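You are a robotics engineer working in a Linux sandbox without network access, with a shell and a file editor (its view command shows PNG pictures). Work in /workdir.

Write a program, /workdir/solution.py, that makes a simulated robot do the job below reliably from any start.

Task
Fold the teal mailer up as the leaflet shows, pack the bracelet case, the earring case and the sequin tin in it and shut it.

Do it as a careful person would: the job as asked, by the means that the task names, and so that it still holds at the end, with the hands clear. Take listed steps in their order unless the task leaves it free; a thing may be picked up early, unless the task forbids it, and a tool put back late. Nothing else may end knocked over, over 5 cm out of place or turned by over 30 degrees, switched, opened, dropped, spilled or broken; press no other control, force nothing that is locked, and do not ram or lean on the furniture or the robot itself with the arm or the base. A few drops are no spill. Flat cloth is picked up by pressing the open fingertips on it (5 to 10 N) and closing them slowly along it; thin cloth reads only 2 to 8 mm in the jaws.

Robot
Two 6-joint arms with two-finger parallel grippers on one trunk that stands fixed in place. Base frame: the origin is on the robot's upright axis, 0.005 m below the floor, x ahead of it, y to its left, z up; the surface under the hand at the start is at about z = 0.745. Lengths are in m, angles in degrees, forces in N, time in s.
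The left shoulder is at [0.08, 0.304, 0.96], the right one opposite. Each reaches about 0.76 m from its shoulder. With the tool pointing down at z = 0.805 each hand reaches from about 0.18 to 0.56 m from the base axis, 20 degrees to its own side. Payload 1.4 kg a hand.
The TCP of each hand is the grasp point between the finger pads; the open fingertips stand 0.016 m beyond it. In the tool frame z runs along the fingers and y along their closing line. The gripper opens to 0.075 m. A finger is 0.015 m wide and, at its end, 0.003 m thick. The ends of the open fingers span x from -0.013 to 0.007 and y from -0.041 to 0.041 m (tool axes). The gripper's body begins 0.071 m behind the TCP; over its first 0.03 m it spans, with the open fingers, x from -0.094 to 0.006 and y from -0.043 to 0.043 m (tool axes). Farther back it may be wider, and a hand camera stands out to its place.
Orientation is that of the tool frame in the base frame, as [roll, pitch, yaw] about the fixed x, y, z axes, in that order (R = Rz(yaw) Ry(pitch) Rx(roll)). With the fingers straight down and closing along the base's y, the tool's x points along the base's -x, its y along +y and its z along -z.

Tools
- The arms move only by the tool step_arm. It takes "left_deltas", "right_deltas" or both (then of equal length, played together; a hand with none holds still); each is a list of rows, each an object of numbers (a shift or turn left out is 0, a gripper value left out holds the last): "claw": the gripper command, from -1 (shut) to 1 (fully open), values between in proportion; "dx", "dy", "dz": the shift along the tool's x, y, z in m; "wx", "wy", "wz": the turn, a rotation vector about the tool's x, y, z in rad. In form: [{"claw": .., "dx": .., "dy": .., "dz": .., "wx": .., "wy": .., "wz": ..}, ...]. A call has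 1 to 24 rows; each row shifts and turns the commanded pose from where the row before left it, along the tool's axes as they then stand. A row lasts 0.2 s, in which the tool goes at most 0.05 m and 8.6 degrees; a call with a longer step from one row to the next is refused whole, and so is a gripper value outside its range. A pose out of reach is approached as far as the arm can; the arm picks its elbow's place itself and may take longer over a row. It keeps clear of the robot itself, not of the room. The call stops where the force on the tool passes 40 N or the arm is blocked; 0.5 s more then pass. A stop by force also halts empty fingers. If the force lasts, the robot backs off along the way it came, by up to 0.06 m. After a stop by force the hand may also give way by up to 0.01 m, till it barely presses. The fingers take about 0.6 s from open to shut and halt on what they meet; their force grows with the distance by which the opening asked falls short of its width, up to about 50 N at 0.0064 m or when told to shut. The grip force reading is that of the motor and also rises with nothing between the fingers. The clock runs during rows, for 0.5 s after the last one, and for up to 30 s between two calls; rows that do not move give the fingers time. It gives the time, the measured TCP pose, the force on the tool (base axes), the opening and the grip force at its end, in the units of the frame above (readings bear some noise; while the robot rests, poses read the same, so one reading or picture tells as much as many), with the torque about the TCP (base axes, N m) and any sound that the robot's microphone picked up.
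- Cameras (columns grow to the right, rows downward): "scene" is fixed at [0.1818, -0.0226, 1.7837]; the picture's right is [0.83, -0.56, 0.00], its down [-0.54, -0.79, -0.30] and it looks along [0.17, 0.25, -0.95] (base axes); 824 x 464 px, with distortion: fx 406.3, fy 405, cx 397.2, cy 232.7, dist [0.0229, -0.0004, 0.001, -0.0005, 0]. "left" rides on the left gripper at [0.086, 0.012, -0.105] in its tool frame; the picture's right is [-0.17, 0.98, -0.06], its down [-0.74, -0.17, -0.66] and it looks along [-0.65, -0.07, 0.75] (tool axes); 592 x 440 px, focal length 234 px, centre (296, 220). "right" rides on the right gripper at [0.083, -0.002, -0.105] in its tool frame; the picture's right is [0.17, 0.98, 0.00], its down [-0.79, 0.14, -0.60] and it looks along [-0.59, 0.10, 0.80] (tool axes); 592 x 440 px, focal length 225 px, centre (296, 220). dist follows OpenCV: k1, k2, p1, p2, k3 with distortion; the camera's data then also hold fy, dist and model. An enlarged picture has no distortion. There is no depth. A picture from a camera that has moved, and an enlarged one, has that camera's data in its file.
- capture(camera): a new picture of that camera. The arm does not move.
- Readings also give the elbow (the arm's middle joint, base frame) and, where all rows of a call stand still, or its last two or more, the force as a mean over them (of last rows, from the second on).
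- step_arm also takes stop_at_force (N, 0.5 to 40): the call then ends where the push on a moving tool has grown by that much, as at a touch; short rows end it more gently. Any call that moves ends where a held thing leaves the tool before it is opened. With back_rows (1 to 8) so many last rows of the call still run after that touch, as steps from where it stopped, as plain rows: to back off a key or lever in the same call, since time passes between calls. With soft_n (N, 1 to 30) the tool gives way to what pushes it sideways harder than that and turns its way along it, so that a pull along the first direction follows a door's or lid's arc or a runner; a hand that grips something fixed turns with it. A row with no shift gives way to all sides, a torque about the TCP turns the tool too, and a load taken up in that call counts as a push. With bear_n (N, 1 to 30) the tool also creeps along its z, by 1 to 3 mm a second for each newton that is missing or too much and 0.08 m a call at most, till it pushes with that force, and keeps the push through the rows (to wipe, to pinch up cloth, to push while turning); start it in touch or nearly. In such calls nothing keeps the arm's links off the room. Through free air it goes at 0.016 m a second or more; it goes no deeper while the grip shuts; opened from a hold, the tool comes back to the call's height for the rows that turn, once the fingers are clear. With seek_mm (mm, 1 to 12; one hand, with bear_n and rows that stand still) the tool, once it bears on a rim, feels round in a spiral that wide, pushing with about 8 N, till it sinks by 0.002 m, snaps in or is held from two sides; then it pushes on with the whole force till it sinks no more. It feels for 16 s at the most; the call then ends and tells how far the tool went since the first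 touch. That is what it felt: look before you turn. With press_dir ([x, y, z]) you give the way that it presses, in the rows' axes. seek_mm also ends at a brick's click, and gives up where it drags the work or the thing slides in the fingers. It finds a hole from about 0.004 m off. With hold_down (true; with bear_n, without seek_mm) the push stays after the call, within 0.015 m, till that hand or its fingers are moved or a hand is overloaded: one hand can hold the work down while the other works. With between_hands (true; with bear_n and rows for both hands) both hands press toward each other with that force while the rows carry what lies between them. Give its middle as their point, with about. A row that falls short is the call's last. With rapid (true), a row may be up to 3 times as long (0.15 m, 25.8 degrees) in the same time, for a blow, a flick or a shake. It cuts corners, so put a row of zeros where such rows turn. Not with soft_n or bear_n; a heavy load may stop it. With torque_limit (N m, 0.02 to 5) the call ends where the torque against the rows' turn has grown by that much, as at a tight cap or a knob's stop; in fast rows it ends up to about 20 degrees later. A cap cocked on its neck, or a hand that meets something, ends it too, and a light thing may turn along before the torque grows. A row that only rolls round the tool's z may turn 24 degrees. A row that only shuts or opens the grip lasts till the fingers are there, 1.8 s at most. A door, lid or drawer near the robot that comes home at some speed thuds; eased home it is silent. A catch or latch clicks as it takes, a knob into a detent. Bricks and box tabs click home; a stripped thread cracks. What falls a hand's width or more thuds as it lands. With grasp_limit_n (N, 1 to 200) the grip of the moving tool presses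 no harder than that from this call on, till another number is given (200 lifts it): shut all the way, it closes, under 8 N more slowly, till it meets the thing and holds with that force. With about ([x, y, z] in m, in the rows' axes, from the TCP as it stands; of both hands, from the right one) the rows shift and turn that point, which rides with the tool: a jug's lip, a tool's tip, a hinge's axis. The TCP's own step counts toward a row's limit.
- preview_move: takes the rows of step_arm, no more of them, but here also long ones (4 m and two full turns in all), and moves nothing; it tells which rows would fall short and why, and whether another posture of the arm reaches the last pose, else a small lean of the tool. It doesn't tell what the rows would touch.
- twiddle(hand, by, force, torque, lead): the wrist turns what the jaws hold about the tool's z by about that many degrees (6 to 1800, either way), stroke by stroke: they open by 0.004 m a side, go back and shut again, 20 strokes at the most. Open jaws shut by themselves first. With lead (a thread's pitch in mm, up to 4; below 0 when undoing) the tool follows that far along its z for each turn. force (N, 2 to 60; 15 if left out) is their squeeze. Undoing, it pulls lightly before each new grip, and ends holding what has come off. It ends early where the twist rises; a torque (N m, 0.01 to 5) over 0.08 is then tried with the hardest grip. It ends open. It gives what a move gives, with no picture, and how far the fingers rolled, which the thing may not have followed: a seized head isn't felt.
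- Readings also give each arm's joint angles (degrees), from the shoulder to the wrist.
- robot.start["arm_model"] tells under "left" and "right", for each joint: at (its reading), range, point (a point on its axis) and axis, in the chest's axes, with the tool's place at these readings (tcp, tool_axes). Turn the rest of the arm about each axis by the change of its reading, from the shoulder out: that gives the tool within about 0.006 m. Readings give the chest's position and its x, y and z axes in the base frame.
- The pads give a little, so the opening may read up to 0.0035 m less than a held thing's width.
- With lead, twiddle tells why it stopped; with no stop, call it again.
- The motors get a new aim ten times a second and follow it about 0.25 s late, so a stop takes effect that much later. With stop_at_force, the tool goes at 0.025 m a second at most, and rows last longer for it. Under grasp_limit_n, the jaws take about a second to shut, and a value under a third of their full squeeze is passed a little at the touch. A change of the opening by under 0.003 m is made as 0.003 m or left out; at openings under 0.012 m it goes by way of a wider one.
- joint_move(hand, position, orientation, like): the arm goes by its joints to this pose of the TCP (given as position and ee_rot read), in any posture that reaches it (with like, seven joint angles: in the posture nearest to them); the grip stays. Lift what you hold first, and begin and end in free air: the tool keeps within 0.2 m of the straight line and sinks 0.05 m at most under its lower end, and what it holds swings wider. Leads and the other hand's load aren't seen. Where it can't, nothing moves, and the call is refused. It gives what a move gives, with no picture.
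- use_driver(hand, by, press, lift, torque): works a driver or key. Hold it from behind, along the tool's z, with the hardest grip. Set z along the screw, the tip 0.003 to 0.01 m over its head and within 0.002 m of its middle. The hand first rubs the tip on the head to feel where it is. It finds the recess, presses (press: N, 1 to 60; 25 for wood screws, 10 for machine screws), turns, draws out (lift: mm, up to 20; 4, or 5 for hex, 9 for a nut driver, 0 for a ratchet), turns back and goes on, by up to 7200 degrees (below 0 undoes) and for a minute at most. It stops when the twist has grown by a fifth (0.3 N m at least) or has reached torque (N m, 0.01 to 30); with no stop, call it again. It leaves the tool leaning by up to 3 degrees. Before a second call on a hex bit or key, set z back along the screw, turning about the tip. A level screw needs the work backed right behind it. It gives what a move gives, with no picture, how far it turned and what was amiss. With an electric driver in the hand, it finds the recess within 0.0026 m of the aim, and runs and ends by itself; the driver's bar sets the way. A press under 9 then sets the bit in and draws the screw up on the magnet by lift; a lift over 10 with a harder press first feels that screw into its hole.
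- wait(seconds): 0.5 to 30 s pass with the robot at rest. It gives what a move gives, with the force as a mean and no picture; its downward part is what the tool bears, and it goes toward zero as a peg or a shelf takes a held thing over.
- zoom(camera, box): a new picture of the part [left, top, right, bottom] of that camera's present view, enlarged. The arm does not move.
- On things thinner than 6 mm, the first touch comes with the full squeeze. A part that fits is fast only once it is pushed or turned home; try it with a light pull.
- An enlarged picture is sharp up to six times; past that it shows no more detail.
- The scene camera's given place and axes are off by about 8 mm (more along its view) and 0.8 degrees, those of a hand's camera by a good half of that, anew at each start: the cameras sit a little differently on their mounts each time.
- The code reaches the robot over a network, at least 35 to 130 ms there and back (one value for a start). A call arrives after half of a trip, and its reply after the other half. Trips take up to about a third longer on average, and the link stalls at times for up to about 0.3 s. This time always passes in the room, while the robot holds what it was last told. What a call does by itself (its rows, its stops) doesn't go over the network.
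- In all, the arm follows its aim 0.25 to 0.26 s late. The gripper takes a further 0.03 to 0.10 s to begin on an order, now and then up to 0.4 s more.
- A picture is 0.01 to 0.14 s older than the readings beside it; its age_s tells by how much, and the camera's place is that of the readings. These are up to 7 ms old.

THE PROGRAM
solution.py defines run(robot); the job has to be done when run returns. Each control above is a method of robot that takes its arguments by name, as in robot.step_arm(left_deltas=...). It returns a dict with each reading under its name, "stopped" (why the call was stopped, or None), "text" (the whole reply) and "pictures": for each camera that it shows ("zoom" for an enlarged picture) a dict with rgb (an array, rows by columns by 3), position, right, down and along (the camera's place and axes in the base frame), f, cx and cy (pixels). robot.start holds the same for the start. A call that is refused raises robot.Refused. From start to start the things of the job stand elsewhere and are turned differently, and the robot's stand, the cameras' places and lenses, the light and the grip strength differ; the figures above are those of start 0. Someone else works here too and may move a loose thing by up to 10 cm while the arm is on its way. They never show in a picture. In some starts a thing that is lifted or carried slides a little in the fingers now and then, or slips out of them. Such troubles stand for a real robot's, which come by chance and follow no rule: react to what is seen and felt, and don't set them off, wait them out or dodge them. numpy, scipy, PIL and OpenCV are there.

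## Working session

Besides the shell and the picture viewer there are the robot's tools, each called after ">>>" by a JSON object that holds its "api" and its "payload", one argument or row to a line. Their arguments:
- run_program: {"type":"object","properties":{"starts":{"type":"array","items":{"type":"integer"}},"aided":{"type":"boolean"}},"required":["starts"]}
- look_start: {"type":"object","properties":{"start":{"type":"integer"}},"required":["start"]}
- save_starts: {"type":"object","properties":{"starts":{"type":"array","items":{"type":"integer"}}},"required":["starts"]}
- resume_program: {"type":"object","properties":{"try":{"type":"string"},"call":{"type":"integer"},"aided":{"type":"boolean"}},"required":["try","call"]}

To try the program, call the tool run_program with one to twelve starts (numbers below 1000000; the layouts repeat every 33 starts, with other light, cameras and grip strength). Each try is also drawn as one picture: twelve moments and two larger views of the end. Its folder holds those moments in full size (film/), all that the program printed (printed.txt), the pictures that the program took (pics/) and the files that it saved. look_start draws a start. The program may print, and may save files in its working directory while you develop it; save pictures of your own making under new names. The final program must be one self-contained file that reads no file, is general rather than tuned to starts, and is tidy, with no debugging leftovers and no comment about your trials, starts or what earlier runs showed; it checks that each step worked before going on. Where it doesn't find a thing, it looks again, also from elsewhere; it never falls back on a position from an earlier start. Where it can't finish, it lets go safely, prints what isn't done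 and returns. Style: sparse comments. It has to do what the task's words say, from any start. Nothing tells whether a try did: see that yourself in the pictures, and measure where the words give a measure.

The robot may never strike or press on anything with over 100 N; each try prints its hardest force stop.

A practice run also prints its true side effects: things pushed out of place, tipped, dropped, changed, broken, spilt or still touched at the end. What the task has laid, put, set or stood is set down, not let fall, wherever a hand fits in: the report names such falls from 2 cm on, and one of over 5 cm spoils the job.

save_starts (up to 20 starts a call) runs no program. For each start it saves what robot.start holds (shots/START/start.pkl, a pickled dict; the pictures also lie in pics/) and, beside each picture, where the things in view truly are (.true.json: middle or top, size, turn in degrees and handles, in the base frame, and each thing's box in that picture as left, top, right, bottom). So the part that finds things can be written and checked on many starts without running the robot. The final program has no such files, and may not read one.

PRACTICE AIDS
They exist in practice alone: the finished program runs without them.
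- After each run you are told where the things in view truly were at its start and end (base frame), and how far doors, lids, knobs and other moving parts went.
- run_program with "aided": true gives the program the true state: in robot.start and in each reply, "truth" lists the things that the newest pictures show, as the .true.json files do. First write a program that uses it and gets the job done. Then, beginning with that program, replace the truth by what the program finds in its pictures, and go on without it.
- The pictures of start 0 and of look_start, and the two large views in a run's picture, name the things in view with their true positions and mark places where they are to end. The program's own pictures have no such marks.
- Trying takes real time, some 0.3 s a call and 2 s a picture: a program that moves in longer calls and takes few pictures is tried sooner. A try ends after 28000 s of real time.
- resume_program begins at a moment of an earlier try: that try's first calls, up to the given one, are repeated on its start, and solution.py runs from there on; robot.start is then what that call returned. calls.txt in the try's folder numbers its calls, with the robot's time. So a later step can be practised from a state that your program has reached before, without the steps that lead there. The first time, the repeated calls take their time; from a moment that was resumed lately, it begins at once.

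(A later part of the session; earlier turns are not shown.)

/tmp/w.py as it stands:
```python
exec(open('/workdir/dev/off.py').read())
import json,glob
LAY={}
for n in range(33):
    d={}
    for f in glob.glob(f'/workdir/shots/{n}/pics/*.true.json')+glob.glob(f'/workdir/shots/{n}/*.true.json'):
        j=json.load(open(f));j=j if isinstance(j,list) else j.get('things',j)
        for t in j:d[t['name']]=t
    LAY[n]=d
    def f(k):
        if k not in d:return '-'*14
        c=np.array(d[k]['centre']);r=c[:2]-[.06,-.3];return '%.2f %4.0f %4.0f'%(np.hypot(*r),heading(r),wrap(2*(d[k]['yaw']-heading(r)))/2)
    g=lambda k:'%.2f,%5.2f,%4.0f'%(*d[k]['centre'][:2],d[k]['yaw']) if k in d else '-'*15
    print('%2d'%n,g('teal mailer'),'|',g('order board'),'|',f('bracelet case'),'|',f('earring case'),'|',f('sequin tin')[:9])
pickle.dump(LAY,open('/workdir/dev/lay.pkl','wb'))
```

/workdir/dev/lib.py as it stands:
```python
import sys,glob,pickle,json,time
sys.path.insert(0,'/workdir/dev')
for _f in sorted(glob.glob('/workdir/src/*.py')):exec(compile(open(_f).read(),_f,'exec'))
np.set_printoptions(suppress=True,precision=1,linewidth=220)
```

```bash
cd /workdir && cp -r src old/src_152 && ls runs/152_start427 && ls runs/152_start427/pics | grep png | tail -50 | tr '\n' ' '; echo; ls runs/152_start405/pics | grep png | tail -70 | tr '\n' ' '; cat dev/mm.py; tail -5 runs/152_start427/calls.txt | cut -c1-300
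```

```text
calls.txt
film
film.png
pics
printed.txt
solution.py
757_right.png 761_zoom.png 764_left.png 765_zoom.png 773_left.png 774_zoom.png 777_left.png 778_right.png 779_zoom.png 795_left.png 796_zoom.png 809_left.png 812_zoom.png 816_left.png 817_zoom.png 833_zoom.png 835_left.png 837_zoom.png 840_left.png 841_zoom.png 863_left.png 865_zoom.png 867_left.png 868_zoom.png 889_left.png 891_zoom.png 895_left.png 896_zoom.png 917_left.png 919_zoom.png 922_left.png 923_zoom.png 933_zoom.png 936_left.png 938_zoom.png 941_left.png 942_zoom.png 951_zoom.png 953_left.png 955_zoom.png 960_right.png 961_zoom.png 970_zoom.png 972_left.png 974_zoom.png 977_left.png 978_zoom.png 987_zoom.png 989_left.png 991_zoom.png 
596_zoom.png 600_left.png 601_zoom.png 603_left.png 604_zoom.png 608_left.png 609_zoom.png 613_scene.png 614_zoom.png 616_right.png 621_right.png 629_right.png 630_zoom.png 638_right.png 639_zoom.png 642_zoom.png 643_scene.png 644_zoom.png 646_right.png 650_right.png 656_right.png 657_zoom.png 665_right.png 666_zoom.png 668_zoom.png 669_scene.png 670_zoom.png 672_left.png 673_zoom.png 680_left.png 681_zoom.png 684_right.png 689_zoom.png 690_scene.png 691_scene.png 692_zoom.png 694_right.png 699_zoom.png 700_scene.png 701_scene.png 702_zoom.png 704_right.png 709_zoom.png 710_scene.png 711_scene.png 712_zoom.png 714_right.png 719_zoom.png 720_scene.png 721_scene.png 722_zoom.png 724_right.png 729_zoom.png 730_scene.png 731_scene.png 732_zoom.png 734_right.png 740_zoom.png 741_scene.png 742_scene.png 743_zoom.png 745_right.png 750_zoom.png 751_scene.png 752_scene.png 753_zoom.png 755_right.png 759_right.png 764_zoom.png 765_scene.png """mm.py run cols width names... -> dev/a.png"""
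import sys;from PIL import Image,ImageDraw
d=f'/workdir/runs/{sys.argv[1]}/pics/';c=int(sys.argv[2]);w=int(sys.argv[3]);N=sys.argv[4:];h=w*3//4
M=Image.new('RGB',(c*w,-(-len(N)//c)*h))
for i,n in enumerate(N):
    im=Image.open(d+n+'.png').convert('RGB');im.thumbnail((w,h));im=im.point(lambda v:255*(v/255)**.75);ImageDraw.Draw(im).text((3,3),n,fill='yellow');M.paste(im,(i%c*w,i//c*h))
M.save('/workdir/dev/a.png')
929 1894.1 s capture
930 1898.9 s step_arm
931 1899.0 s zoom
932 1911.9 s step_arm
933 1913.8 s step_arm
```

View /workdir/runs/152_start427/film.png

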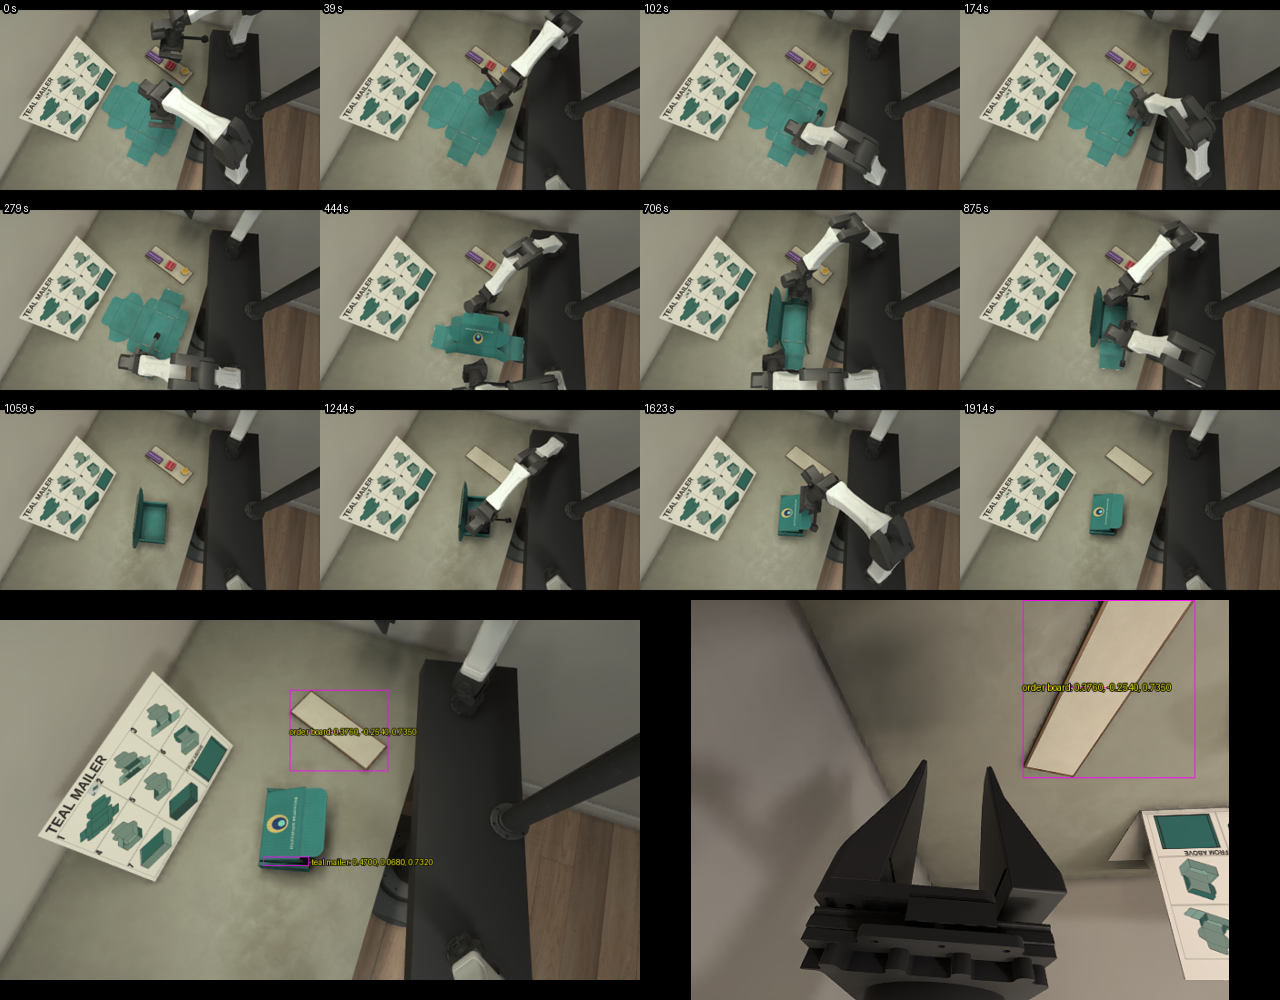

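```bash
cd /workdir && ls runs/152_start427/pics | grep png | tail -62 | head -20 | tr '\n' ' '; python3 dev/mm.py 152_start427 4 400 795_left 796_zoom 809_left 812_zoom 816_left 817_zoom 833_zoom 835_left 837_zoom 840_left 841_zoom 863_left 865_zoom 867_left 868_zoom 889_left; ls dev; cat dev/go.sh; cat dev/w.py
```

```text
706_right.png 707_zoom.png 709_zoom.png 712_left.png 713_zoom.png 721_left.png 722_zoom.png 727_right.png 728_left.png 729_zoom.png 744_right.png 745_zoom.png 757_right.png 761_zoom.png 764_left.png 765_zoom.png 773_left.png 774_zoom.png 777_left.png 778_right.png __pycache__
a.png
all.sh
an2.py
an3.py
an4.py
an5.py
an6.py
an7.py
an8.py
b.png
bd.py
build.sh
c1.py
c10.py
c11.py
c12.py
c2.py
c3.py
c4.py
c5.py
c6.py
c7.py
c8.py
c9.py
cal.pkl
cal.py
clear.py
clr.py
clut.py
col.py
d.sh
dd.sh
devkit.py
dry.py
e1.py
e2.py
e3.py
e4.py
ed.py
ends.py
ex.py
ex2.py
f1.py
f2.py
f3.py
f4.py
geo.py
go.sh
graft.py
hist.py
items.py
jl.py
jumps.py
k.sh
kin.py
l.sh
lag.py
lags.py
last.sh
lay.pkl
lib.py
lib0.py
lib1.py
lk.py
m0.png
m1.png
m2.png
mm.py
mont.py
off.py
probe.py
rect.png
rect.py
riv.py
rp.sh
s.py
s_move.py
st.sh
summ.py
t1.py
t2.py
t3.py
t4.py
t5.py
ta.py
top.py
tr.sh
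tt.py
tv.py
v2.py
vis.py
vs.py
vs2.py
vt.py
vx.py
w.py
why.py
win.sh
x0.py
x1.py
x2.py
y1.py
y2.py
y3.py
y4.py
y5.py
#!/bin/bash
echo "import sys;sys.path.insert(0,'/workdir/dev');import w
def run(robot): w.main(robot,$1)" > /workdir/solution.py
"""Development wrapper: logging, truth, dumps, checkpoints."""
import os,traceback
exec(open('/workdir/dev/lib.py').read())
from devkit import log,Spy,truthline
LONG={'front':'front wall','back':'back wall','lid':'lid','tuck':'tuck flap'}
for _s in SIGN:
    for k,v in {'front ear':'front ear','back ear':'back ear','outer':'outer wall','top':'wall top','inner':'inner wall','wing':'lid wing'}.items():LONG[f'{_s} {k}']=f'{_s} {v}'
from devkit import SHORT
JL=open('joints.txt','w')
class Dev(Job):
    TRUTH=False;DUMP=True;STOP=True;TRACE=();CAM='zoom'
    def play(s,path,**k):
        super().play(path,**k);fn=[f.name for f in traceback.extract_stack()];a=path.arm
        print(json.dumps([s.robot.n,a.name,[f for f in fn if f not in('play','steer','follow')][-1]]+[np.round(x,2).tolist() for x in(a.goal,a.q,a.slack,a.load,path.rows[-1][0]-path.rows[max(-2,-len(path.rows))][0],s.reply[a.name+'_force'])]),file=JL,flush=True)
        if set(fn)&set(s.TRACE) and 'travel' not in fn:
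            a=path.arm
            T={}
            for c in s.CAM.split():
                if c=='zoom':Job.scene_view(s,carry(s.box,skin(s.angles)))
                else:s.robot.capture(camera={'own':a.name,'other':s.other(a).name}.get(c,c))
                T|={t['name']:t for t in s.robot.last['truth']}
            B=s.true_box(T['teal mailer']) if 'teal mailer' in T else s.box
            log(f'    ~{s.robot.n}',[f for f in fn if f not in('play','steer','follow')][-1],a.name[0],carry(invert(B@s.mirror),a.tip()[:3,3]).round().astype(int),'lag',((a.tip()-a.tip(a.goal))[:3,3]@s.axes[:3,:3]).round().astype(int),'g%.0f'%s.opening(a),'F',(np.array(s.reply[a.name+'_force'])@s.axes[:3,:3]).round().astype(int),truthline(T.values()))
    def fresh(s):
        return {t['name']:t for r in s.seen for t in r.get('truth') or []}
    def hand_view(s,*a,**k):
        v=super().hand_view(*a,**k);s.keep(v,a[0].name);return v
    def scene_view(s,*a,**k):
        v=super().scene_view(*a,**k);s.keep(v,'scene');return v
    def keep(s,v,name):
        s.seen.append({'truth':s.robot.last.get('truth')});p=dict(v.picture);p['rgb']=cv2.imencode('.png',p['rgb'])[1]
        s.shots.append((name,p,v.pose,v.doubt[::3],s.greys[name],s.robot_balls(0),[(a.q,s.opening(a)) for a in s.arms.values()]))
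    def dump(s,kind,**k):
        if s.DUMP:pickle.dump(dict(k,shots=s.shots,truth=s.fresh(),step=s.step,side=s.side,shift=s.shift),open(f'{kind}_{s.robot.n:04d}.pkl','wb'))
    def true_box(s,t):return s.shift@level(*np.array(t['centre'][:2])*1e3,t['yaw'],s.z0)
    def survey(s):
        s.seen,s.shots=[],[];super().survey();T=s.fresh()
        if T:
            t=T['teal mailer'];s.z0=t['centre'][2]*1e3
            yaw=heading(np.subtract(T['teal mailer right wall top']['centre'],T['teal mailer left wall top']['centre']))
            s.shift=s.box@invert(level(*np.array(t['centre'][:2])*1e3,yaw,s.z0));log('  box err',s.box[:3,3]-np.array(t['centre'])*1e3,round(wrap(place_of(s.box)[2]-yaw),2),t['foot_top_z'])
        log('  box',place_of(s.box),'edge %d %.2f'%s.room.edge,'things',[n[:3] for n in s.things]);s.dump('survey',box=s.box)
    def calibrate(s,S):
        if s.DUMP:pickle.dump((s.box,s.arms,s.shots,s.fresh()),open('cal.pkl','wb'))
        e={a:a.eye for a in s.arms.values()};super().calibrate(S);S=s.sight(S)
        E=np.array([(invert(a.tip(q))@s.box@c@invert(a.eye))[:3,3] for a,q,c in S])
        log('  cal',len(S),E.std(0),*[x for a in e for x in(a.offset,(a.eye-e[a])[:3,3])])
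    def look(s,*arms,**k):
        s.seen,s.shots=[],[];prior=(s.box,dict(s.angles),s.doubt.copy());
        try:fit=super().look(*arms,**k)
        finally:T=s.fresh();s.dump('look',prior=prior,drift=s.drift.copy(),unsure=k.get('unsure',()))
        o=f'  #{s.robot.n} '+(truthline(T.values()) if T else '%d,%d y%d '%tuple(place_of(s.box))+' '.join(f'{SHORT[LONG[n]]}={a:.0f}' for n,a in s.angles.items() if abs(a)>2))+f' |{fit.matched},{fit.share:.2f}'
        if 'teal mailer' in T:
            B=s.true_box(T['teal mailer']);e=place_of(invert(B)@s.box);o+=' e%.0f,%.0f,%.0f'%tuple(e)
            if s.TRUTH and (np.abs(e)>[3,3,1.5]).any():s.box=B;o+='!'
        for n in HINGES:
            t=T.get('teal mailer '+LONG[n])
            if t and 'now' in t:
                if abs(s.angles[n]-t['now'])>3.5 and not(n.split()[0] in s.latched and s.locked(n.split()[0]) and 'wing' not in n):o+=f" {SHORT[LONG[n]]}{s.angles[n]-t['now']:+.0f}"
                if s.TRUTH:s.angles[n]=t['now']
        log(o);return fit
    def note_thing(s,name,views,*a):
        ok=super().note_thing(name,views,*a);t=s.robot.truth.get(name)
        if s.step>0:
            s.shots=s.shots[-len(views):];s.dump('thing',name=name,box=s.box)
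            if t and ok:
                e=place_of(invert(s.shift@level(*np.array(t['centre'][:2])*1e3,t['yaw']))@s.things[name]);p=THINGS[name][2];e[2]=(e[2]+p/2)%p-p/2;log('  thing',name,e)
        return ok
    def pack(s,name):
        super().pack(name);t=s.robot.truth.get(name)
        if t:log('  ',name,carry(invert(s.true_box(s.robot.truth['teal mailer']))@s.shift,np.array(t['centre'])*1e3),'tilt',t['tilt'])
    def report_grip(s,arm,lean,width):
        P=invert(s.axes)@arm.tip();log('   probe %.1f: +%.1f f%.0f dz%.1f Fz%.0f'%(lean,s.opening(arm)-width,s.reply[arm.name+'_finger_force'],abs(P[2,1])*70,s.reply[arm.name+'_force'][2]))
    def report(s,staying,best,stages,arguments):
        f=lambda A:','.join(str(getattr(a,'name',[a])[0]) for a in A if np.ndim(a)==0 and not callable(a))
        if stages:log('  station %.0f>%.0f'%(staying,best),*[g.args[0].name[0].upper()+'%d,%d,%d'%tuple(place_of(g.args[-1][-1])) for g in stages])
        else:log('  station %.0f'%staying,s.side[0],f(arguments))
    def station(s,plan,variants,home=HOME,**k):
        A=super().station(plan,variants,home,**k);P={a:placed(s.mirror,np.array(k)) for a,k in plan(*A).items()};B=s.box[None]
        c=[s.crowding(B)[0],s.strain(P,B)[0],s.risk(P,B)[0]]
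        if sum(c)>10:
            card=cKDTree(carry(s.box,skin(s.angles)));W=[a.balls(a.inverse(s.box@p),40) for a,p in P.items()];o=''
            low=lambda n,x,t:f' {n}{x.min():.0f}@{[int(i) for i in np.unravel_index(x.argmin(),x.shape)]}' if x.min()<t else ''
            for (a,p),b in zip(P.items(),W):o+=' '+a.name[0]+':'+low('ease',a.ease(s.box@p),4)+low('room',clearance(s.room.obstacles,b,RADII),10)+low('card',clearance(card,b,RADII)[:,LINKS],7)+low('edge',s.room.depth((s.box@p)[:,:3,3])+999*(p[:,2,3]>=3),48)
            if len(W)==2:o+=low('arms',np.minimum(spacing(W[0],W[1][:1]),spacing(W[1][:1],W[0]))[:,LINKS],14)
            log('    crowd,strain,risk',np.int32(c),o)
        return A
    TRIES=0
    def attempt(s,name,work,done,hinges):
        if not s.TRIES:return super().attempt(name,work,done,hinges)
        for _ in range(s.TRIES):
            work()
            if done():return True
    def recover(s,h):
        e=sys.exc_info()[1]
        if s.STOP:raise
        log('  TROUBLE',repr(e),'<'.join(f'{f.name}:{f.lineno}' for f in traceback.extract_tb(e.__traceback__)[::-1][:5]));super().recover(h)
    def save(s):
        r=s.robot;s.robot=None;s.seen,s.shots=[],[];pickle.dump((r.n,r.truth,s.__dict__),open(f'ck{s.step:02d}.pkl','wb'));s.robot=r
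def main(robot,ck=None,until=99,cls=Dev,only=None,**flags):
    for k,v in flags.items():setattr(cls,k,v)
    if ck:
        job=cls.__new__(cls);n,T,job.__dict__=pickle.load(open('/workdir/runs/'+ck,'rb'));job.robot=Spy(robot,n);job.robot.truth=T
        for a in job.arms.values():a.__class__=Arm
        for k,v in dict(packer=None,right_limit=-348,failed=[],chosen=None,seated=set(),closed=False,towable=job.step>2).items():job.__dict__.setdefault(k,v)
        [a.__dict__.setdefault('berth',0) for a in job.arms.values()]
        if int(ck[:3])<111 and job.step>=14:job.step+=2
        if 'locked' in job.__dict__:job.latched=job.__dict__.pop('locked')
    else:job=cls(Spy(robot));job.step=0;job.shift=np.eye(4);job.seen,job.shots=[],[]
    t0=time.time()
    if flags.get('NUDGE') and int(robot.start['right_position'][0]*1e4)%3==0:globals()['TUCK_LINE']=-30;log('NUDGE')
    for i,(name,*rest) in list(enumerate(job.steps()))[job.step:until]:
        if only and i not in only:continue
        job.step=i;job.save();log(f'[{i}] {name} #{job.robot.n} t={job.robot.t:.0f} real={time.time()-t0:.0f}')
        try:ok=job.attempt(name,*rest)
        except Exception as e:
            log('FAIL',repr(e),'<'.join(f'{f.name}:{f.lineno}' for f in traceback.extract_tb(e.__traceback__)[::-1][:6]));ok=False
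        if not ok:log('STOPPED at',i,name);break
    else:job.step=i+1;job.save();log(f'DONE #{job.robot.n} t={job.robot.t:.0f} real={time.time()-t0:.0f}')
    return job

def replay(robot,run,a,b,cams='scene',split=99):
    """replay the motion calls a+1..b of a run, with pictures after each"""
    r=Spy(robot,a);f=open(f'/workdir/runs/{run}/calls.pkl','rb');box=None
    while True:
        n,k,A=pickle.load(f)
        if k=='zoom':box=A
        if n>a and k not in('capture','zoom'):
            key=[x for x in A if 'deltas' in x];parts=[dict(A,**{key[0]:A[key[0]][i:i+split]}) for i in range(0,len(A[key[0]]),split)] if key else [A]
            for P in parts:
                getattr(r,k)(**P);T={}
                for c in cams.split():T|={t['name']:t for t in (r.zoom(**box) if c=='zoom' else r.capture(camera=c))['truth']}
                log(n,truthline(T.values()))
        if n>=b:break
```

View /workdir/dev/a.png

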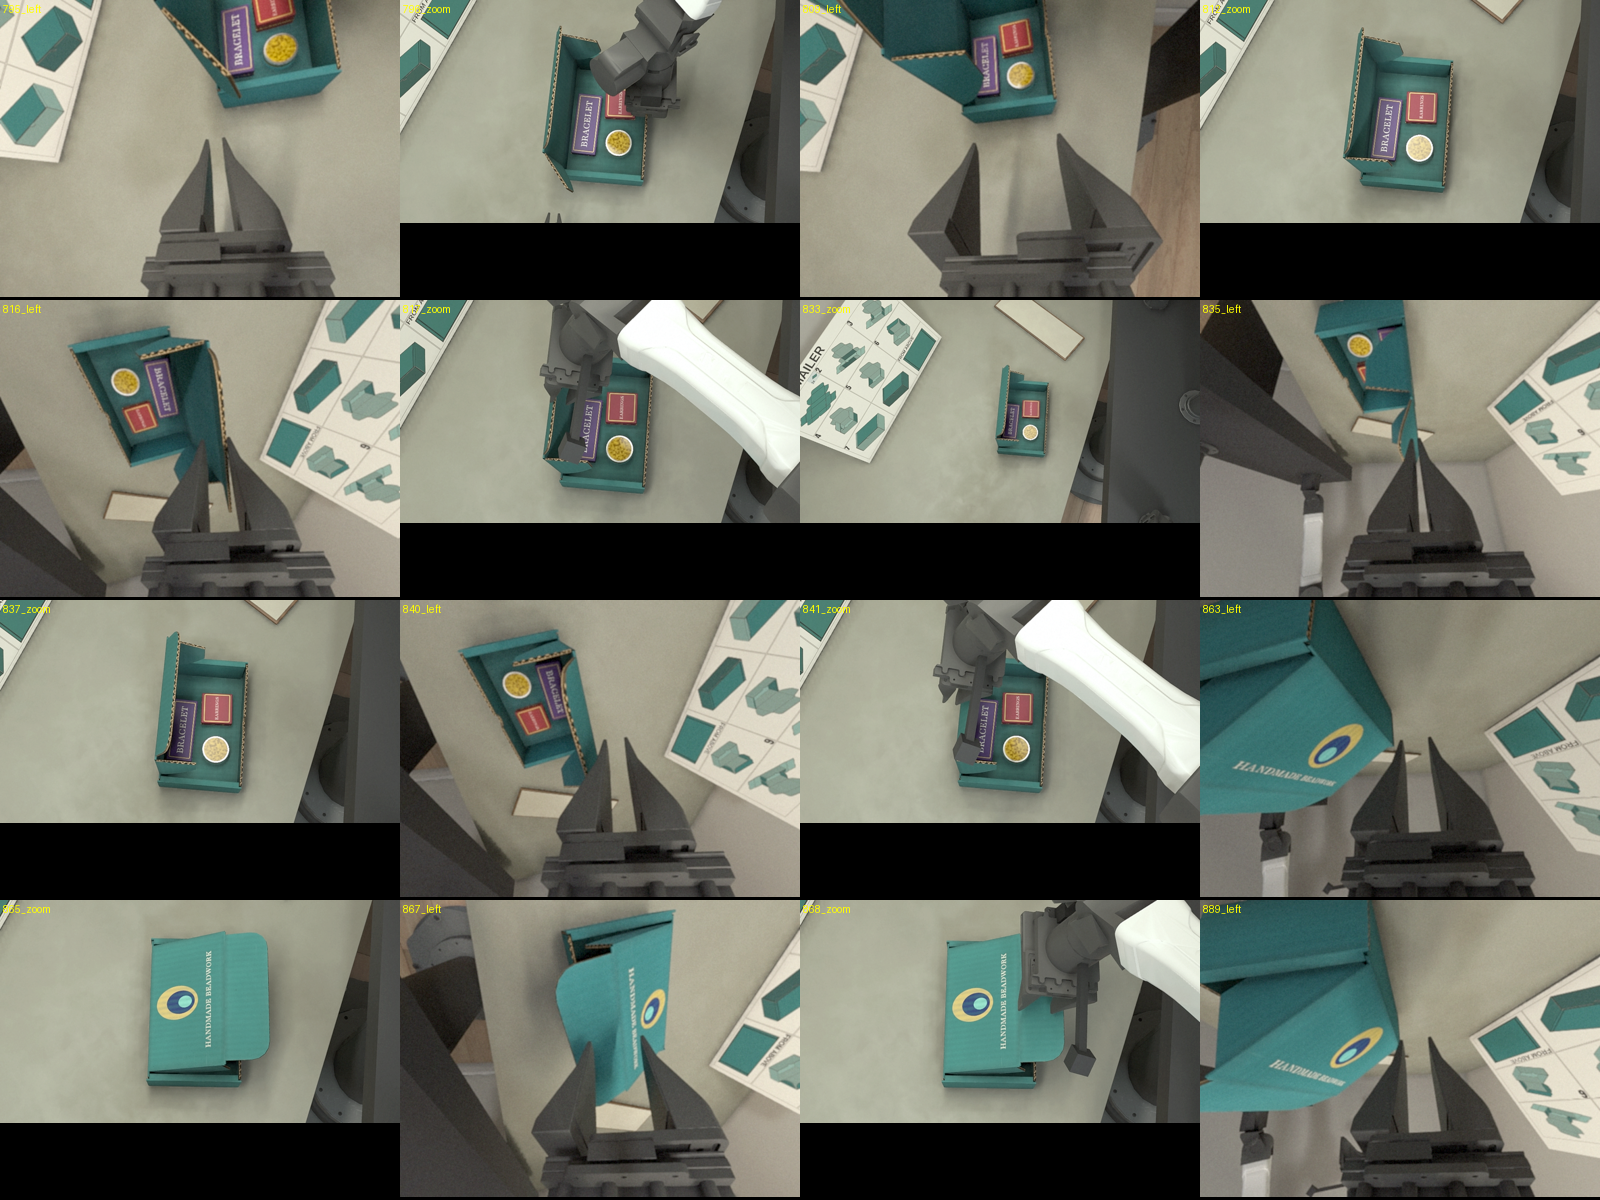

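```bash
cd /workdir && python3 dev/mm.py 152_start405 3 500 669_scene 670_zoom 684_right 694_right 755_right 759_right; cat src/c_sight.py; cat dev/graft.py
```

```text
# ------------------------------------------------------------------- sight

def tint(rgb):
    """Red and blue against green, as logarithms."""
    light = np.log(rgb.astype(np.float32) + 8)
    return light[..., ::2] - light[..., 1:2]


def grey_of(picture):
    colours = tint(picture["rgb"])
    return np.median(colours[(picture["rgb"].max(-1) > 70) & (np.abs(colours[..., 0]) < 0.4)], axis=0)


def pick(image, pixels, outside=0):
    """The image's values at these pixels."""
    grid = np.float32(pixels).reshape(-1, *pixels.shape[-2:])
    values = cv2.remap(image, grid, None, cv2.INTER_LINEAR, borderValue=outside)
    return values.reshape(pixels.shape[:-1] + image.shape[2:])


def project(lens, points):
    """Pixels of points that are given in a camera's axes."""
    x, y = np.moveaxis(np.clip(points[..., :2] / np.maximum(points[..., 2:], 1), -3, 3), -1, 0)
    k1, k2, p1, p2, k3 = np.zeros(5) if lens.get("dist") is None else lens["dist"]
    square = x * x + y * y
    bulge = 1 + square * (k1 + square * (k2 + square * k3)) + 2 * (p1 * y + p2 * x)
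    return np.stack([(x * bulge + p2 * square) * lens["f"] + lens["cx"] - 0.5,
                     (y * bulge + p1 * square) * lens.get("fy", lens["f"]) + lens["cy"] - 0.5], -1)


class View:
    """A picture, the pose of its camera, and how far that pose may be off (mm, degrees)."""

    def __init__(self, picture, pose, doubt, grey, balls):
        self.picture, self.pose, self.doubt = picture, pose, np.repeat(doubt, 3)
        self.rgb = cv2.GaussianBlur(picture["rgb"].astype(np.float32), (0, 0), 0.7)
        self.tint = tint(self.rgb) - np.float32(grey)
        self.teal = np.clip((-self.tint[..., 0] - 0.15) / 0.2, 0, 1)
        self.green = np.maximum(self.rgb[..., 1] - self.rgb[..., 0] * np.float32(np.exp(-grey[0])), 0)
        y, x = np.indices(self.teal.shape)[:, 2::4, 2::4] + 0.5
        self.rays = unit(np.stack([x - picture["cx"], y - picture["cy"], 0 * x + picture["f"]], -1))
        self.hidden = self.covered(balls)

    def pixels(self, points):
        return project(self.picture, carry(invert(self.pose), points))

    def covered(self, balls):
        """Where these balls stand in the way."""
        middles, radii = carry(invert(self.pose), balls[:, :3]), balls[:, 3]
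        tangent = (middles ** 2).sum(1) - radii ** 2
        apart_from_lens = tangent > 30 ** 2
        met = (self.rays @ middles[apart_from_lens].T > np.sqrt(tangent[apart_from_lens])).any(-1)
        return cv2.resize(cv2.dilate(np.float32(met), np.ones((3, 3))), self.teal.shape[::-1])

    def mismatch(self, panels):
        """How much of the picture is teal beside these panels, or not teal on them, as a share of its teal."""
        seen = self.hidden[2::4, 2::4] < 0.5
        teal = self.teal[2::4, 2::4][seen]
        return np.abs(teal - np.isfinite(cast(panels, np.zeros(3), self.rays[seen]))).sum() / (teal.sum() + 800)

    def edges(self, box, angles, change, span):
        """The edge points in sight.

        For each: how it shifts with each unknown, how well each shift suits, its panel, its share of the
        picture's edge there, and whether it is bound to show.
        """
        into = invert(self.pose @ nudge(change))
        panels = into @ box @ fold(angles)
        own = panels[EDGE_PANEL]
        points, outward, normal = each(own, EDGE) + own[:, :3, 3], each(own, EDGE_OUT), own[:, :3, 2]
        facing = -(unit(points) * normal).sum(1)
        face = normal * np.sign(facing)[:, None]
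        cut = EDGE_NEIGHBOUR < 0
        bared = cut & ((unit(points) * outward).sum(1) < -0.3)
        points = points + HALF_CARD * face
        pixels = project(self.picture, points)
        rates = np.stack([project(self.picture, points + axis) - pixels for axis in np.eye(3)], 1)
        across = unit((np.cross(normal, outward)[..., None] * rates).sum(1)[:, ::-1] * [1, -1])
        across *= np.sign(((outward[..., None] * rates).sum(1) * across).sum(1))[:, None]
        slope = (rates * across[:, None]).sum(-1)

        def depth(shift):
            return cast(panels, np.zeros(3), unit(points + shift * unit(slope)))

        lone = np.isinf(depth(3.5)) & np.isinf(depth(7))
        bent = (normal * panels[EDGE_NEIGHBOUR, :3, 2]).sum(1) < cos(35)
        keep = ((cut | bent) & (bared | (np.abs(facing) > 0.08)) & (points[:, 2] > 30) & (depth(-2.5) < np.inf)
                & (depth(0) > length(points) - 6) & (pick(self.hidden, pixels, 1) < 0.5))
        keep[0] |= not keep.any()

        axes = np.vstack([panels[0, :3, 2], each(panels[1:], np.cross([PANELS[n][2] for n in HINGES], Z))])
        pivots = each(panels, np.array([place * way for _, place, way, _ in PANELS.values()])) + panels[:, :3, 3]
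        turning = np.radians((np.cross(axes, points[:, None] - pivots) * slope[:, None]).sum(-1))
        turning[:, 1:] *= HANGS_ON[EDGE_PANEL]
        shifts = np.c_[slope @ panels[0, :3, :2], turning, -slope, np.radians(np.cross(slope, points))]
        pixels, ends = pixels[keep], (lone | bared)[keep]
        shares = 1 / np.exp(-cdist(pixels, pixels, "sqeuclidean") / 32).sum(1)
        profiles = self.profiles(pixels, across[keep], span, ends[:, None], lone[keep, None])
        return shifts[keep], profiles, EDGE_PANEL[keep], shares, ends

    def profiles(self, pixels, across, span, ends, lone):
        """How much like the card's edge the picture looks, each half pixel along these lines."""
        line = pixels[:, None] + np.arange(-span - 4, span + 4.1, 0.5)[:, None] * across[:, None]
        green, teal, hidden = pick(self.green, line), pick(self.teal, line), pick(self.hidden, line, 1)

        def at(values, shift):
            return values[:, 8 + shift:values.shape[1] - 8 + shift]

        drop = (at(green, -2) - at(green, 2)) / (np.maximum(at(green, -5), at(green, 5)) + 8)
        match = np.where(ends, np.maximum(drop, 0), np.abs(drop)) * at(teal, -5) * (1 - 0.8 * lone * at(teal, 8))
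        return np.where(at(hidden, 0) > 0.5, 0.1, np.tanh(match))


def search(shifts, profiles, state, doubt):
    """The change of the unknowns that puts the most edge points on edges."""
    middle, rows = profiles.shape[1] // 2, np.arange(len(profiles))[:, None]
    width = middle // 8 | 1
    merit = np.pad(cv2.blur(cv2.dilate(np.float32(profiles), np.ones((1, width))), (width, 1)), ((0, 0), (1, 1)))
    singles = np.eye(len(state))[:, None] * np.linspace(-3, 3, 61)[:, None]
    places = np.array(list(product(np.linspace(-2.5, 2.5, 15), repeat=3))) @ np.eye(len(state))[:3]
    step = np.zeros(len(state))
    for moves in [places, *singles[3:3 + len(HINGES)], places / 5]:
        trials = step + moves * doubt
        cells = np.clip(2 * shifts @ trials.T + middle + 1.5, 0, 2 * middle + 2).astype(int)
        step = trials[np.argmax(merit[rows, cells].sum(0) - (((state + trials) / doubt) ** 2).sum(1))]
    return step


def polish(shifts, profiles, state, doubt):
    """The change of the unknowns that brings edge points onto the nearest edges, and the doubt that is left."""
    middle, rows = profiles.shape[1] // 2, np.arange(len(profiles))
    peak = np.argmax((profiles * (1 - 0.4 * np.abs(np.linspace(-1, 1, 2 * middle + 1))))[:, 1:-1], 1) + 1
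    before, best, after = (profiles[rows, peak + k] for k in (-1, 0, 1))
    miss = (peak - middle + np.clip((after - before) / np.maximum(4 * best - 2 * before - 2 * after, 1e-3), -1, 1)) / 2
    step = np.zeros(len(state))
    for _ in range(4):
        weight = (best > 0.15) * best / (1 + (middle / 6) ** 2) / (1 + ((miss - shifts @ step) * 8 / middle) ** 2)
        spread = np.linalg.inv(shifts.T * weight @ shifts + np.diag(doubt ** -2.0))
        step = spread @ (shifts.T * weight @ miss - state / doubt ** 2)
    return step, np.sqrt(np.diag(spread)), best


class Fit:
    """The mailer's model laid on the edges in some views. The doubt is that of its x, y, yaw and hinges."""

    def __init__(self, views, box, angles, doubt):
        count = len(doubt)
        doubt = np.concatenate([doubt] + [view.doubt for view in views])
        state = np.zeros(len(doubt))
        for span in (60, 40, 24, 12, 7, 4, 3):
            state[3:count] = np.maximum(state[3:count], LOWEST - [*angles.values()])
            self.box = box @ level(*state[:3])
            self.angles = {name: angles[name] + change for name, change in zip(HINGES, state[3:])}
            changes = state[count:].reshape(-1, 6)
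            self.cameras = [view.pose @ nudge(change) for view, change in zip(views, changes)]
            found = [view.edges(self.box, self.angles, change, span) for view, change in zip(views, changes)]
            shifts = np.vstack([np.c_[own[:, :count], np.kron(which, own[:, count:])]
                                for which, (own, *_) in zip(np.eye(len(views)), found)])
            _, profiles, panels, shares, ends = map(np.concatenate, zip(*found))
            if span > 20:
                state += search(shifts, profiles, state, doubt)
            else:
                step, left, match = polish(shifts, profiles, state, doubt)
                state += step
        shown = np.clip((match - 0.1) / 0.2, 0, 1)
        merit = shares * (shown - np.where(ends, 0.65, 0.42))
        self.doubt, self.share = left[:count], np.average(shown, weights=shares * ends + 1e-9)
        self.suspicion = -(merit * ends) @ HANGS_ON[panels]
        mismatch = sum(view.mismatch(invert(camera) @ self.box @ fold(self.angles))
                       for view, camera in zip(views, self.cameras))
        self.score = merit.sum() - 300 * mismatch
        self.matched = int(shown.sum())


# -------------------------------------------------------------------- room

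CELL = 4
GRID = np.stack(np.meshgrid(np.arange(0, 940, CELL), np.arange(-760, 900, CELL), 0.0, indexing="ij"), -1)[:, :, 0]
MOUNTS = np.array([[60, y, z, 62] for y in (-300, 300) for z in (870, 930, 990)])


def disc(radius):
    return cv2.getStructuringElement(cv2.MORPH_ELLIPSE, (2 * radius + 1,) * 2)


def from_above(view, height):
    """The pixels of a level grid, and which of its cells the robot leaves in sight."""
    cells, lens = GRID + height * Z, view.pose[:3, 3]
    pixels = view.pixels(cells)
    seen = pick(view.hidden, pixels, 1) < 0.05
    for top in (800, 850):
        x, y, _ = np.moveaxis(cells + (lens - cells) * (top - height) / (lens[2] - height), -1, 0)
        seen &= (x > 165) | (np.abs(y) > 445)
    return pixels, seen


def shading(view, height):
    """The colours of a level grid, how sharply they change, and which cells are in sight."""
    pixels, seen = from_above(view, height)
    light = np.log(cv2.GaussianBlur(pick(view.rgb, pixels), (0, 0), 0.7) + 8)
    return light, cv2.morphologyEx(light, cv2.MORPH_GRADIENT, disc(1)).max(-1), cv2.erode(np.uint8(seen), disc(3)) > 0


def find_mailer(view, box, angles, yaws):
    """The pose at which the mailer's shape covers the most teal, or None."""
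    height, lens = box[2, 3], view.pose[:3, 3] - box[:3, 3]
    pixels, seen = from_above(view, height)
    teal = (pick(view.teal, pixels) > 0.5) & (pick(view.tint, pixels)[..., 1] < 0.3)
    votes = np.float32(seen * (2.0 * teal - 1))
    outlines = [carry(pose, outline) for pose, outline in zip(fold(angles), OUTLINES)]
    best, pose = 0.2, None
    for yaw in yaws:
        card = np.zeros((171, 171), np.float32)
        for outline in outlines:
            rays = outline @ turn(Z, yaw).T - lens
            cv2.fillPoly(card, [np.int32((lens - rays * lens[2] / rays[:, 2:])[:, 1::-1] / CELL + 85.5)], 1)
        score = cv2.filter2D(votes, -1, 2 * card - cv2.dilate(card, disc(4)), borderType=cv2.BORDER_CONSTANT)
        if score.max() / card.sum() > best:
            best, pose = score.max() / card.sum(), level(*GRID.reshape(-1, 3)[score.argmax(), :2], yaw, height)
    return pose


class Room:
    """The table's front edge and what stands on the table. A hand's view adds what lies far out to the left."""

    def __init__(self, views, hand_view, box, board, things):
        self.height = box[2, 3]
        colours, contrast = np.full(GRID.shape, np.nan, np.float32), np.full(GRID.shape[:2], np.inf)
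        for view in views:
            light, steps, seen = shading(view, self.height)
            colours[seen], contrast[seen] = np.fmax(colours, light)[seen], np.minimum(contrast, steps)[seen]
        _, steps, seen = shading(hand_view, self.height)
        contrast = np.where(seen & np.isinf(contrast) & (GRID[..., 1] > 560), steps, contrast)
        card = cv2.dilate(np.uint8(panel_at(carry(invert(box), GRID)) >= 0), disc(3)) > 0
        colours[card] = np.nan
        self.edge = self.front_edge(colours, box)
        rough = np.uint8((contrast > 0.13) & np.isfinite(contrast) & ~card & (self.depth(GRID) > 16))
        _, labels, stats, _ = cv2.connectedComponentsWithStats(rough)
        self.clutter = (rough > 0) & (stats[labels, cv2.CC_STAT_AREA] > 25)
        cells = GRID[::2, ::2][self.clutter[::2, ::2]]
        cells = cells[np.any(np.abs(carry(invert(board), cells))[:, :2] > BOARD_HALF[:2] + 45, 1)]
        cells = np.vstack([cells + 4 * Z] + [cells[::2] + z * Z for z in range(25, 200, 25)]) + self.height * Z
        self.fixed = np.vstack([cells, carry(board, BOARD_SKIN)])
        self.set_out(board, things)

    def set_out(self, board, things):
        rims = [carry(pose, rim(name)) for name, pose in things.items()]
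        self.obstacles = cKDTree(np.vstack([self.fixed, carry(board, BOARD_SKIN), *rims]))

    @staticmethod
    def front_edge(colours, box):
        """The line x = a + b y across which the colour changes the most steadily."""
        a, b = np.meshgrid(np.arange(100, 420, 3.0), np.arange(-0.4, 0.4, 0.01))
        y = np.arange(-450, 750, 8.0)
        cells = (np.stack(np.broadcast_arrays(y, a[..., None] + b[..., None] * y), -1) - GRID[0, 0, 1::-1]) / CELL
        step = np.abs(pick(colours, cells + [0, 1.5], np.nan) - pick(colours, cells - [0, 1.5], np.nan)).max(-1)
        beyond = np.abs(pick(colours, cells + [0, 9], np.nan) - pick(colours, cells + [0, 2], np.nan)).max(-1)
        score = np.nansum(np.minimum(step, 0.2) - np.minimum(beyond, 0.2) - 0.04, -1)
        score[a + b * box[1, 3] > box[0, 3] - 50] = 0
        best = score.argmax()
        return (a.flat[best], b.flat[best]) if score.max() > 1 else (150.0, 0.0)

    def depth(self, points):
        """How far points lie behind the table's front edge."""
        return points[..., 0] - self.edge[0] - self.edge[1] * points[..., 1]


# ------------------------------------------------------------------ things

THICK, BOARD = 17, 9
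BOARD_HALF = np.array([145, 50, 0])
BOARD_SKIN = np.mgrid[-1:1:31j, -1:1:11j, :1].reshape(3, -1).T * BOARD_HALF
# Length, width, the turn after which it looks the same, and tint.
THINGS = {
    "bracelet case": (100, 40, 180, (0.27, 0.49)),
    "earring case": (50, 50, 90, (0.86, 0.03)),
    "sequin tin": (44, 44, 15, (0.21, -0.77)),
}
COMPASS = turn(Z, np.arange(0, 360, 15)) @ X


def corners(name):
    """The corners of a thing's coloured part, from the middle of its underside."""
    long, wide, period, _ = THINGS[name]
    if period < 90:
        return np.vstack([(wide / 2 - 2.5) * COMPASS + THICK * Z, (wide / 2 - 0.5) * COMPASS + 10 * Z])
    return np.array(list(product((-long / 2, long / 2), (-wide / 2, wide / 2), (4, THICK))))


def rim(name):
    """Points round a thing's top."""
    long, wide, period, _ = THINGS[name]
    ring = COMPASS if period < 90 else COMPASS / np.abs(COMPASS).max(1)[:, None]
    return ring * [long / 2, wide / 2, 0] + THICK * Z


def find_board(view, points, height):
    """The pose at which the board's outline lies on sharp edges and takes in the most of these points."""
    def outline(margin, middle):
        ends = (BOARD_HALF + margin) * [[1, 1, 0], [1, -1, 0], [-1, -1, 0], [-1, 1, 0]] @ turn(Z, yaw).T
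        return [np.int32((ends + middle)[:, 1::-1] / CELL + 0.5)]

    _, steps, seen = shading(view, height)
    votes, best, pose = np.float32(np.where(seen, np.minimum(steps, 0.4), 0.15)), -np.inf, None
    for yaw in range(0, 180, 2):
        inner, outer = (cv2.polylines(np.zeros((85, 85)), outline(margin, 42 * CELL), True, 1) for margin in (-2, 16))
        score = cv2.filter2D(votes, -1, inner / inner.sum() - 0.5 * outer / outer.sum())
        for point in points:
            score += cv2.fillPoly(0 * votes, outline(-12, point - GRID[0, 0]), 0.1)
        if score.max() > best:
            best, pose = score.max(), level(*GRID.reshape(-1, 3)[score.argmax(), :2], yaw, height)
    return pose


def patches(view, name, distance):
    """Outlines of the patches that have a thing's colour. From high above, the tin may glare instead."""
    *_, period, colour = THINGS[name]
    along = view.tint @ np.float32(unit(colour))
    masks = [(along > 0.45 * length(colour)) & (along > cos(28) * length(view.tint))]
    masks += [view.rgb[..., 0] > light for light in (205, 228, 248) if period < 90 and distance > 500]
    for mask in masks:
        mask = cv2.morphologyEx(np.uint8(mask), cv2.MORPH_CLOSE, disc(1 + int(4 * view.picture["f"] / distance)))
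        yield from sorted(cv2.findContours(mask, cv2.RETR_EXTERNAL, cv2.CHAIN_APPROX_NONE)[0], key=len)[-20:]


def find_thing(view, name, height):
    """For each patch of its colour: how badly that suits its shape (mm), and the pose that it gives."""
    lens, ways = view.picture, COMPASS[:, :2].T
    for patch in patches(view, name, view.pose[2, 3] - height):
        rays = np.c_[patch[:, 0] - [lens["cx"], lens["cy"]], np.full(len(patch), lens["f"])] @ view.pose[:3, :3].T
        scales = (height + THICK - view.pose[2, 3]) / np.minimum(rays[:, 2:], -1e-3)
        middle, size, yaw = cv2.minAreaRect(np.float32(view.pose[:2, 3] + scales * rays[:, :2]))
        if min(size) < 28 or max(size) > 1.6 * THINGS[name][0] or scales.mean() > 4:
            continue
        guess, extent = level(*middle, yaw + 90 * np.argmax(size), height), (patch[:, 0] @ ways).max(0) + 0.4

        def misfit(change):
            return scales.mean() * ((view.pixels(carry(guess @ level(*change), corners(name))) @ ways).max(0) - extent)

        result = least_squares(misfit, np.zeros(3), x_scale=5, max_nfev=12)
        yield result.fun.std() + abs(result.fun.mean()) / 4, guess @ level(*result.x)
"""resume an unaided try with the calibration of a checkpoint from the same start"""
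import w
from w import *
def go(robot,ck,place,angles,until,first_failed=1,**flags):
    class G(Dev):
        began=False
        def attempt(s,name,work,done,hinges):
            if not s.began:
                s.began=True;s.note(robot.start)
                for a in s.arms.values():s.settle(a);a.gap=s.opening(a)
                s.box=level(*place,s.box[2,3]);s.angles|=angles;s.side='right';s.doubt[:3]=12,12,6
                s.look(unsure=hinges,around=60)
                def again():
                    s.failed=s.failed or [None]*first_failed;work()
                return super().attempt(name,again,done,hinges)
            return super().attempt(name,work,done,hinges)
    w.main(robot,ck=ck,until=until,cls=G,**flags)
```

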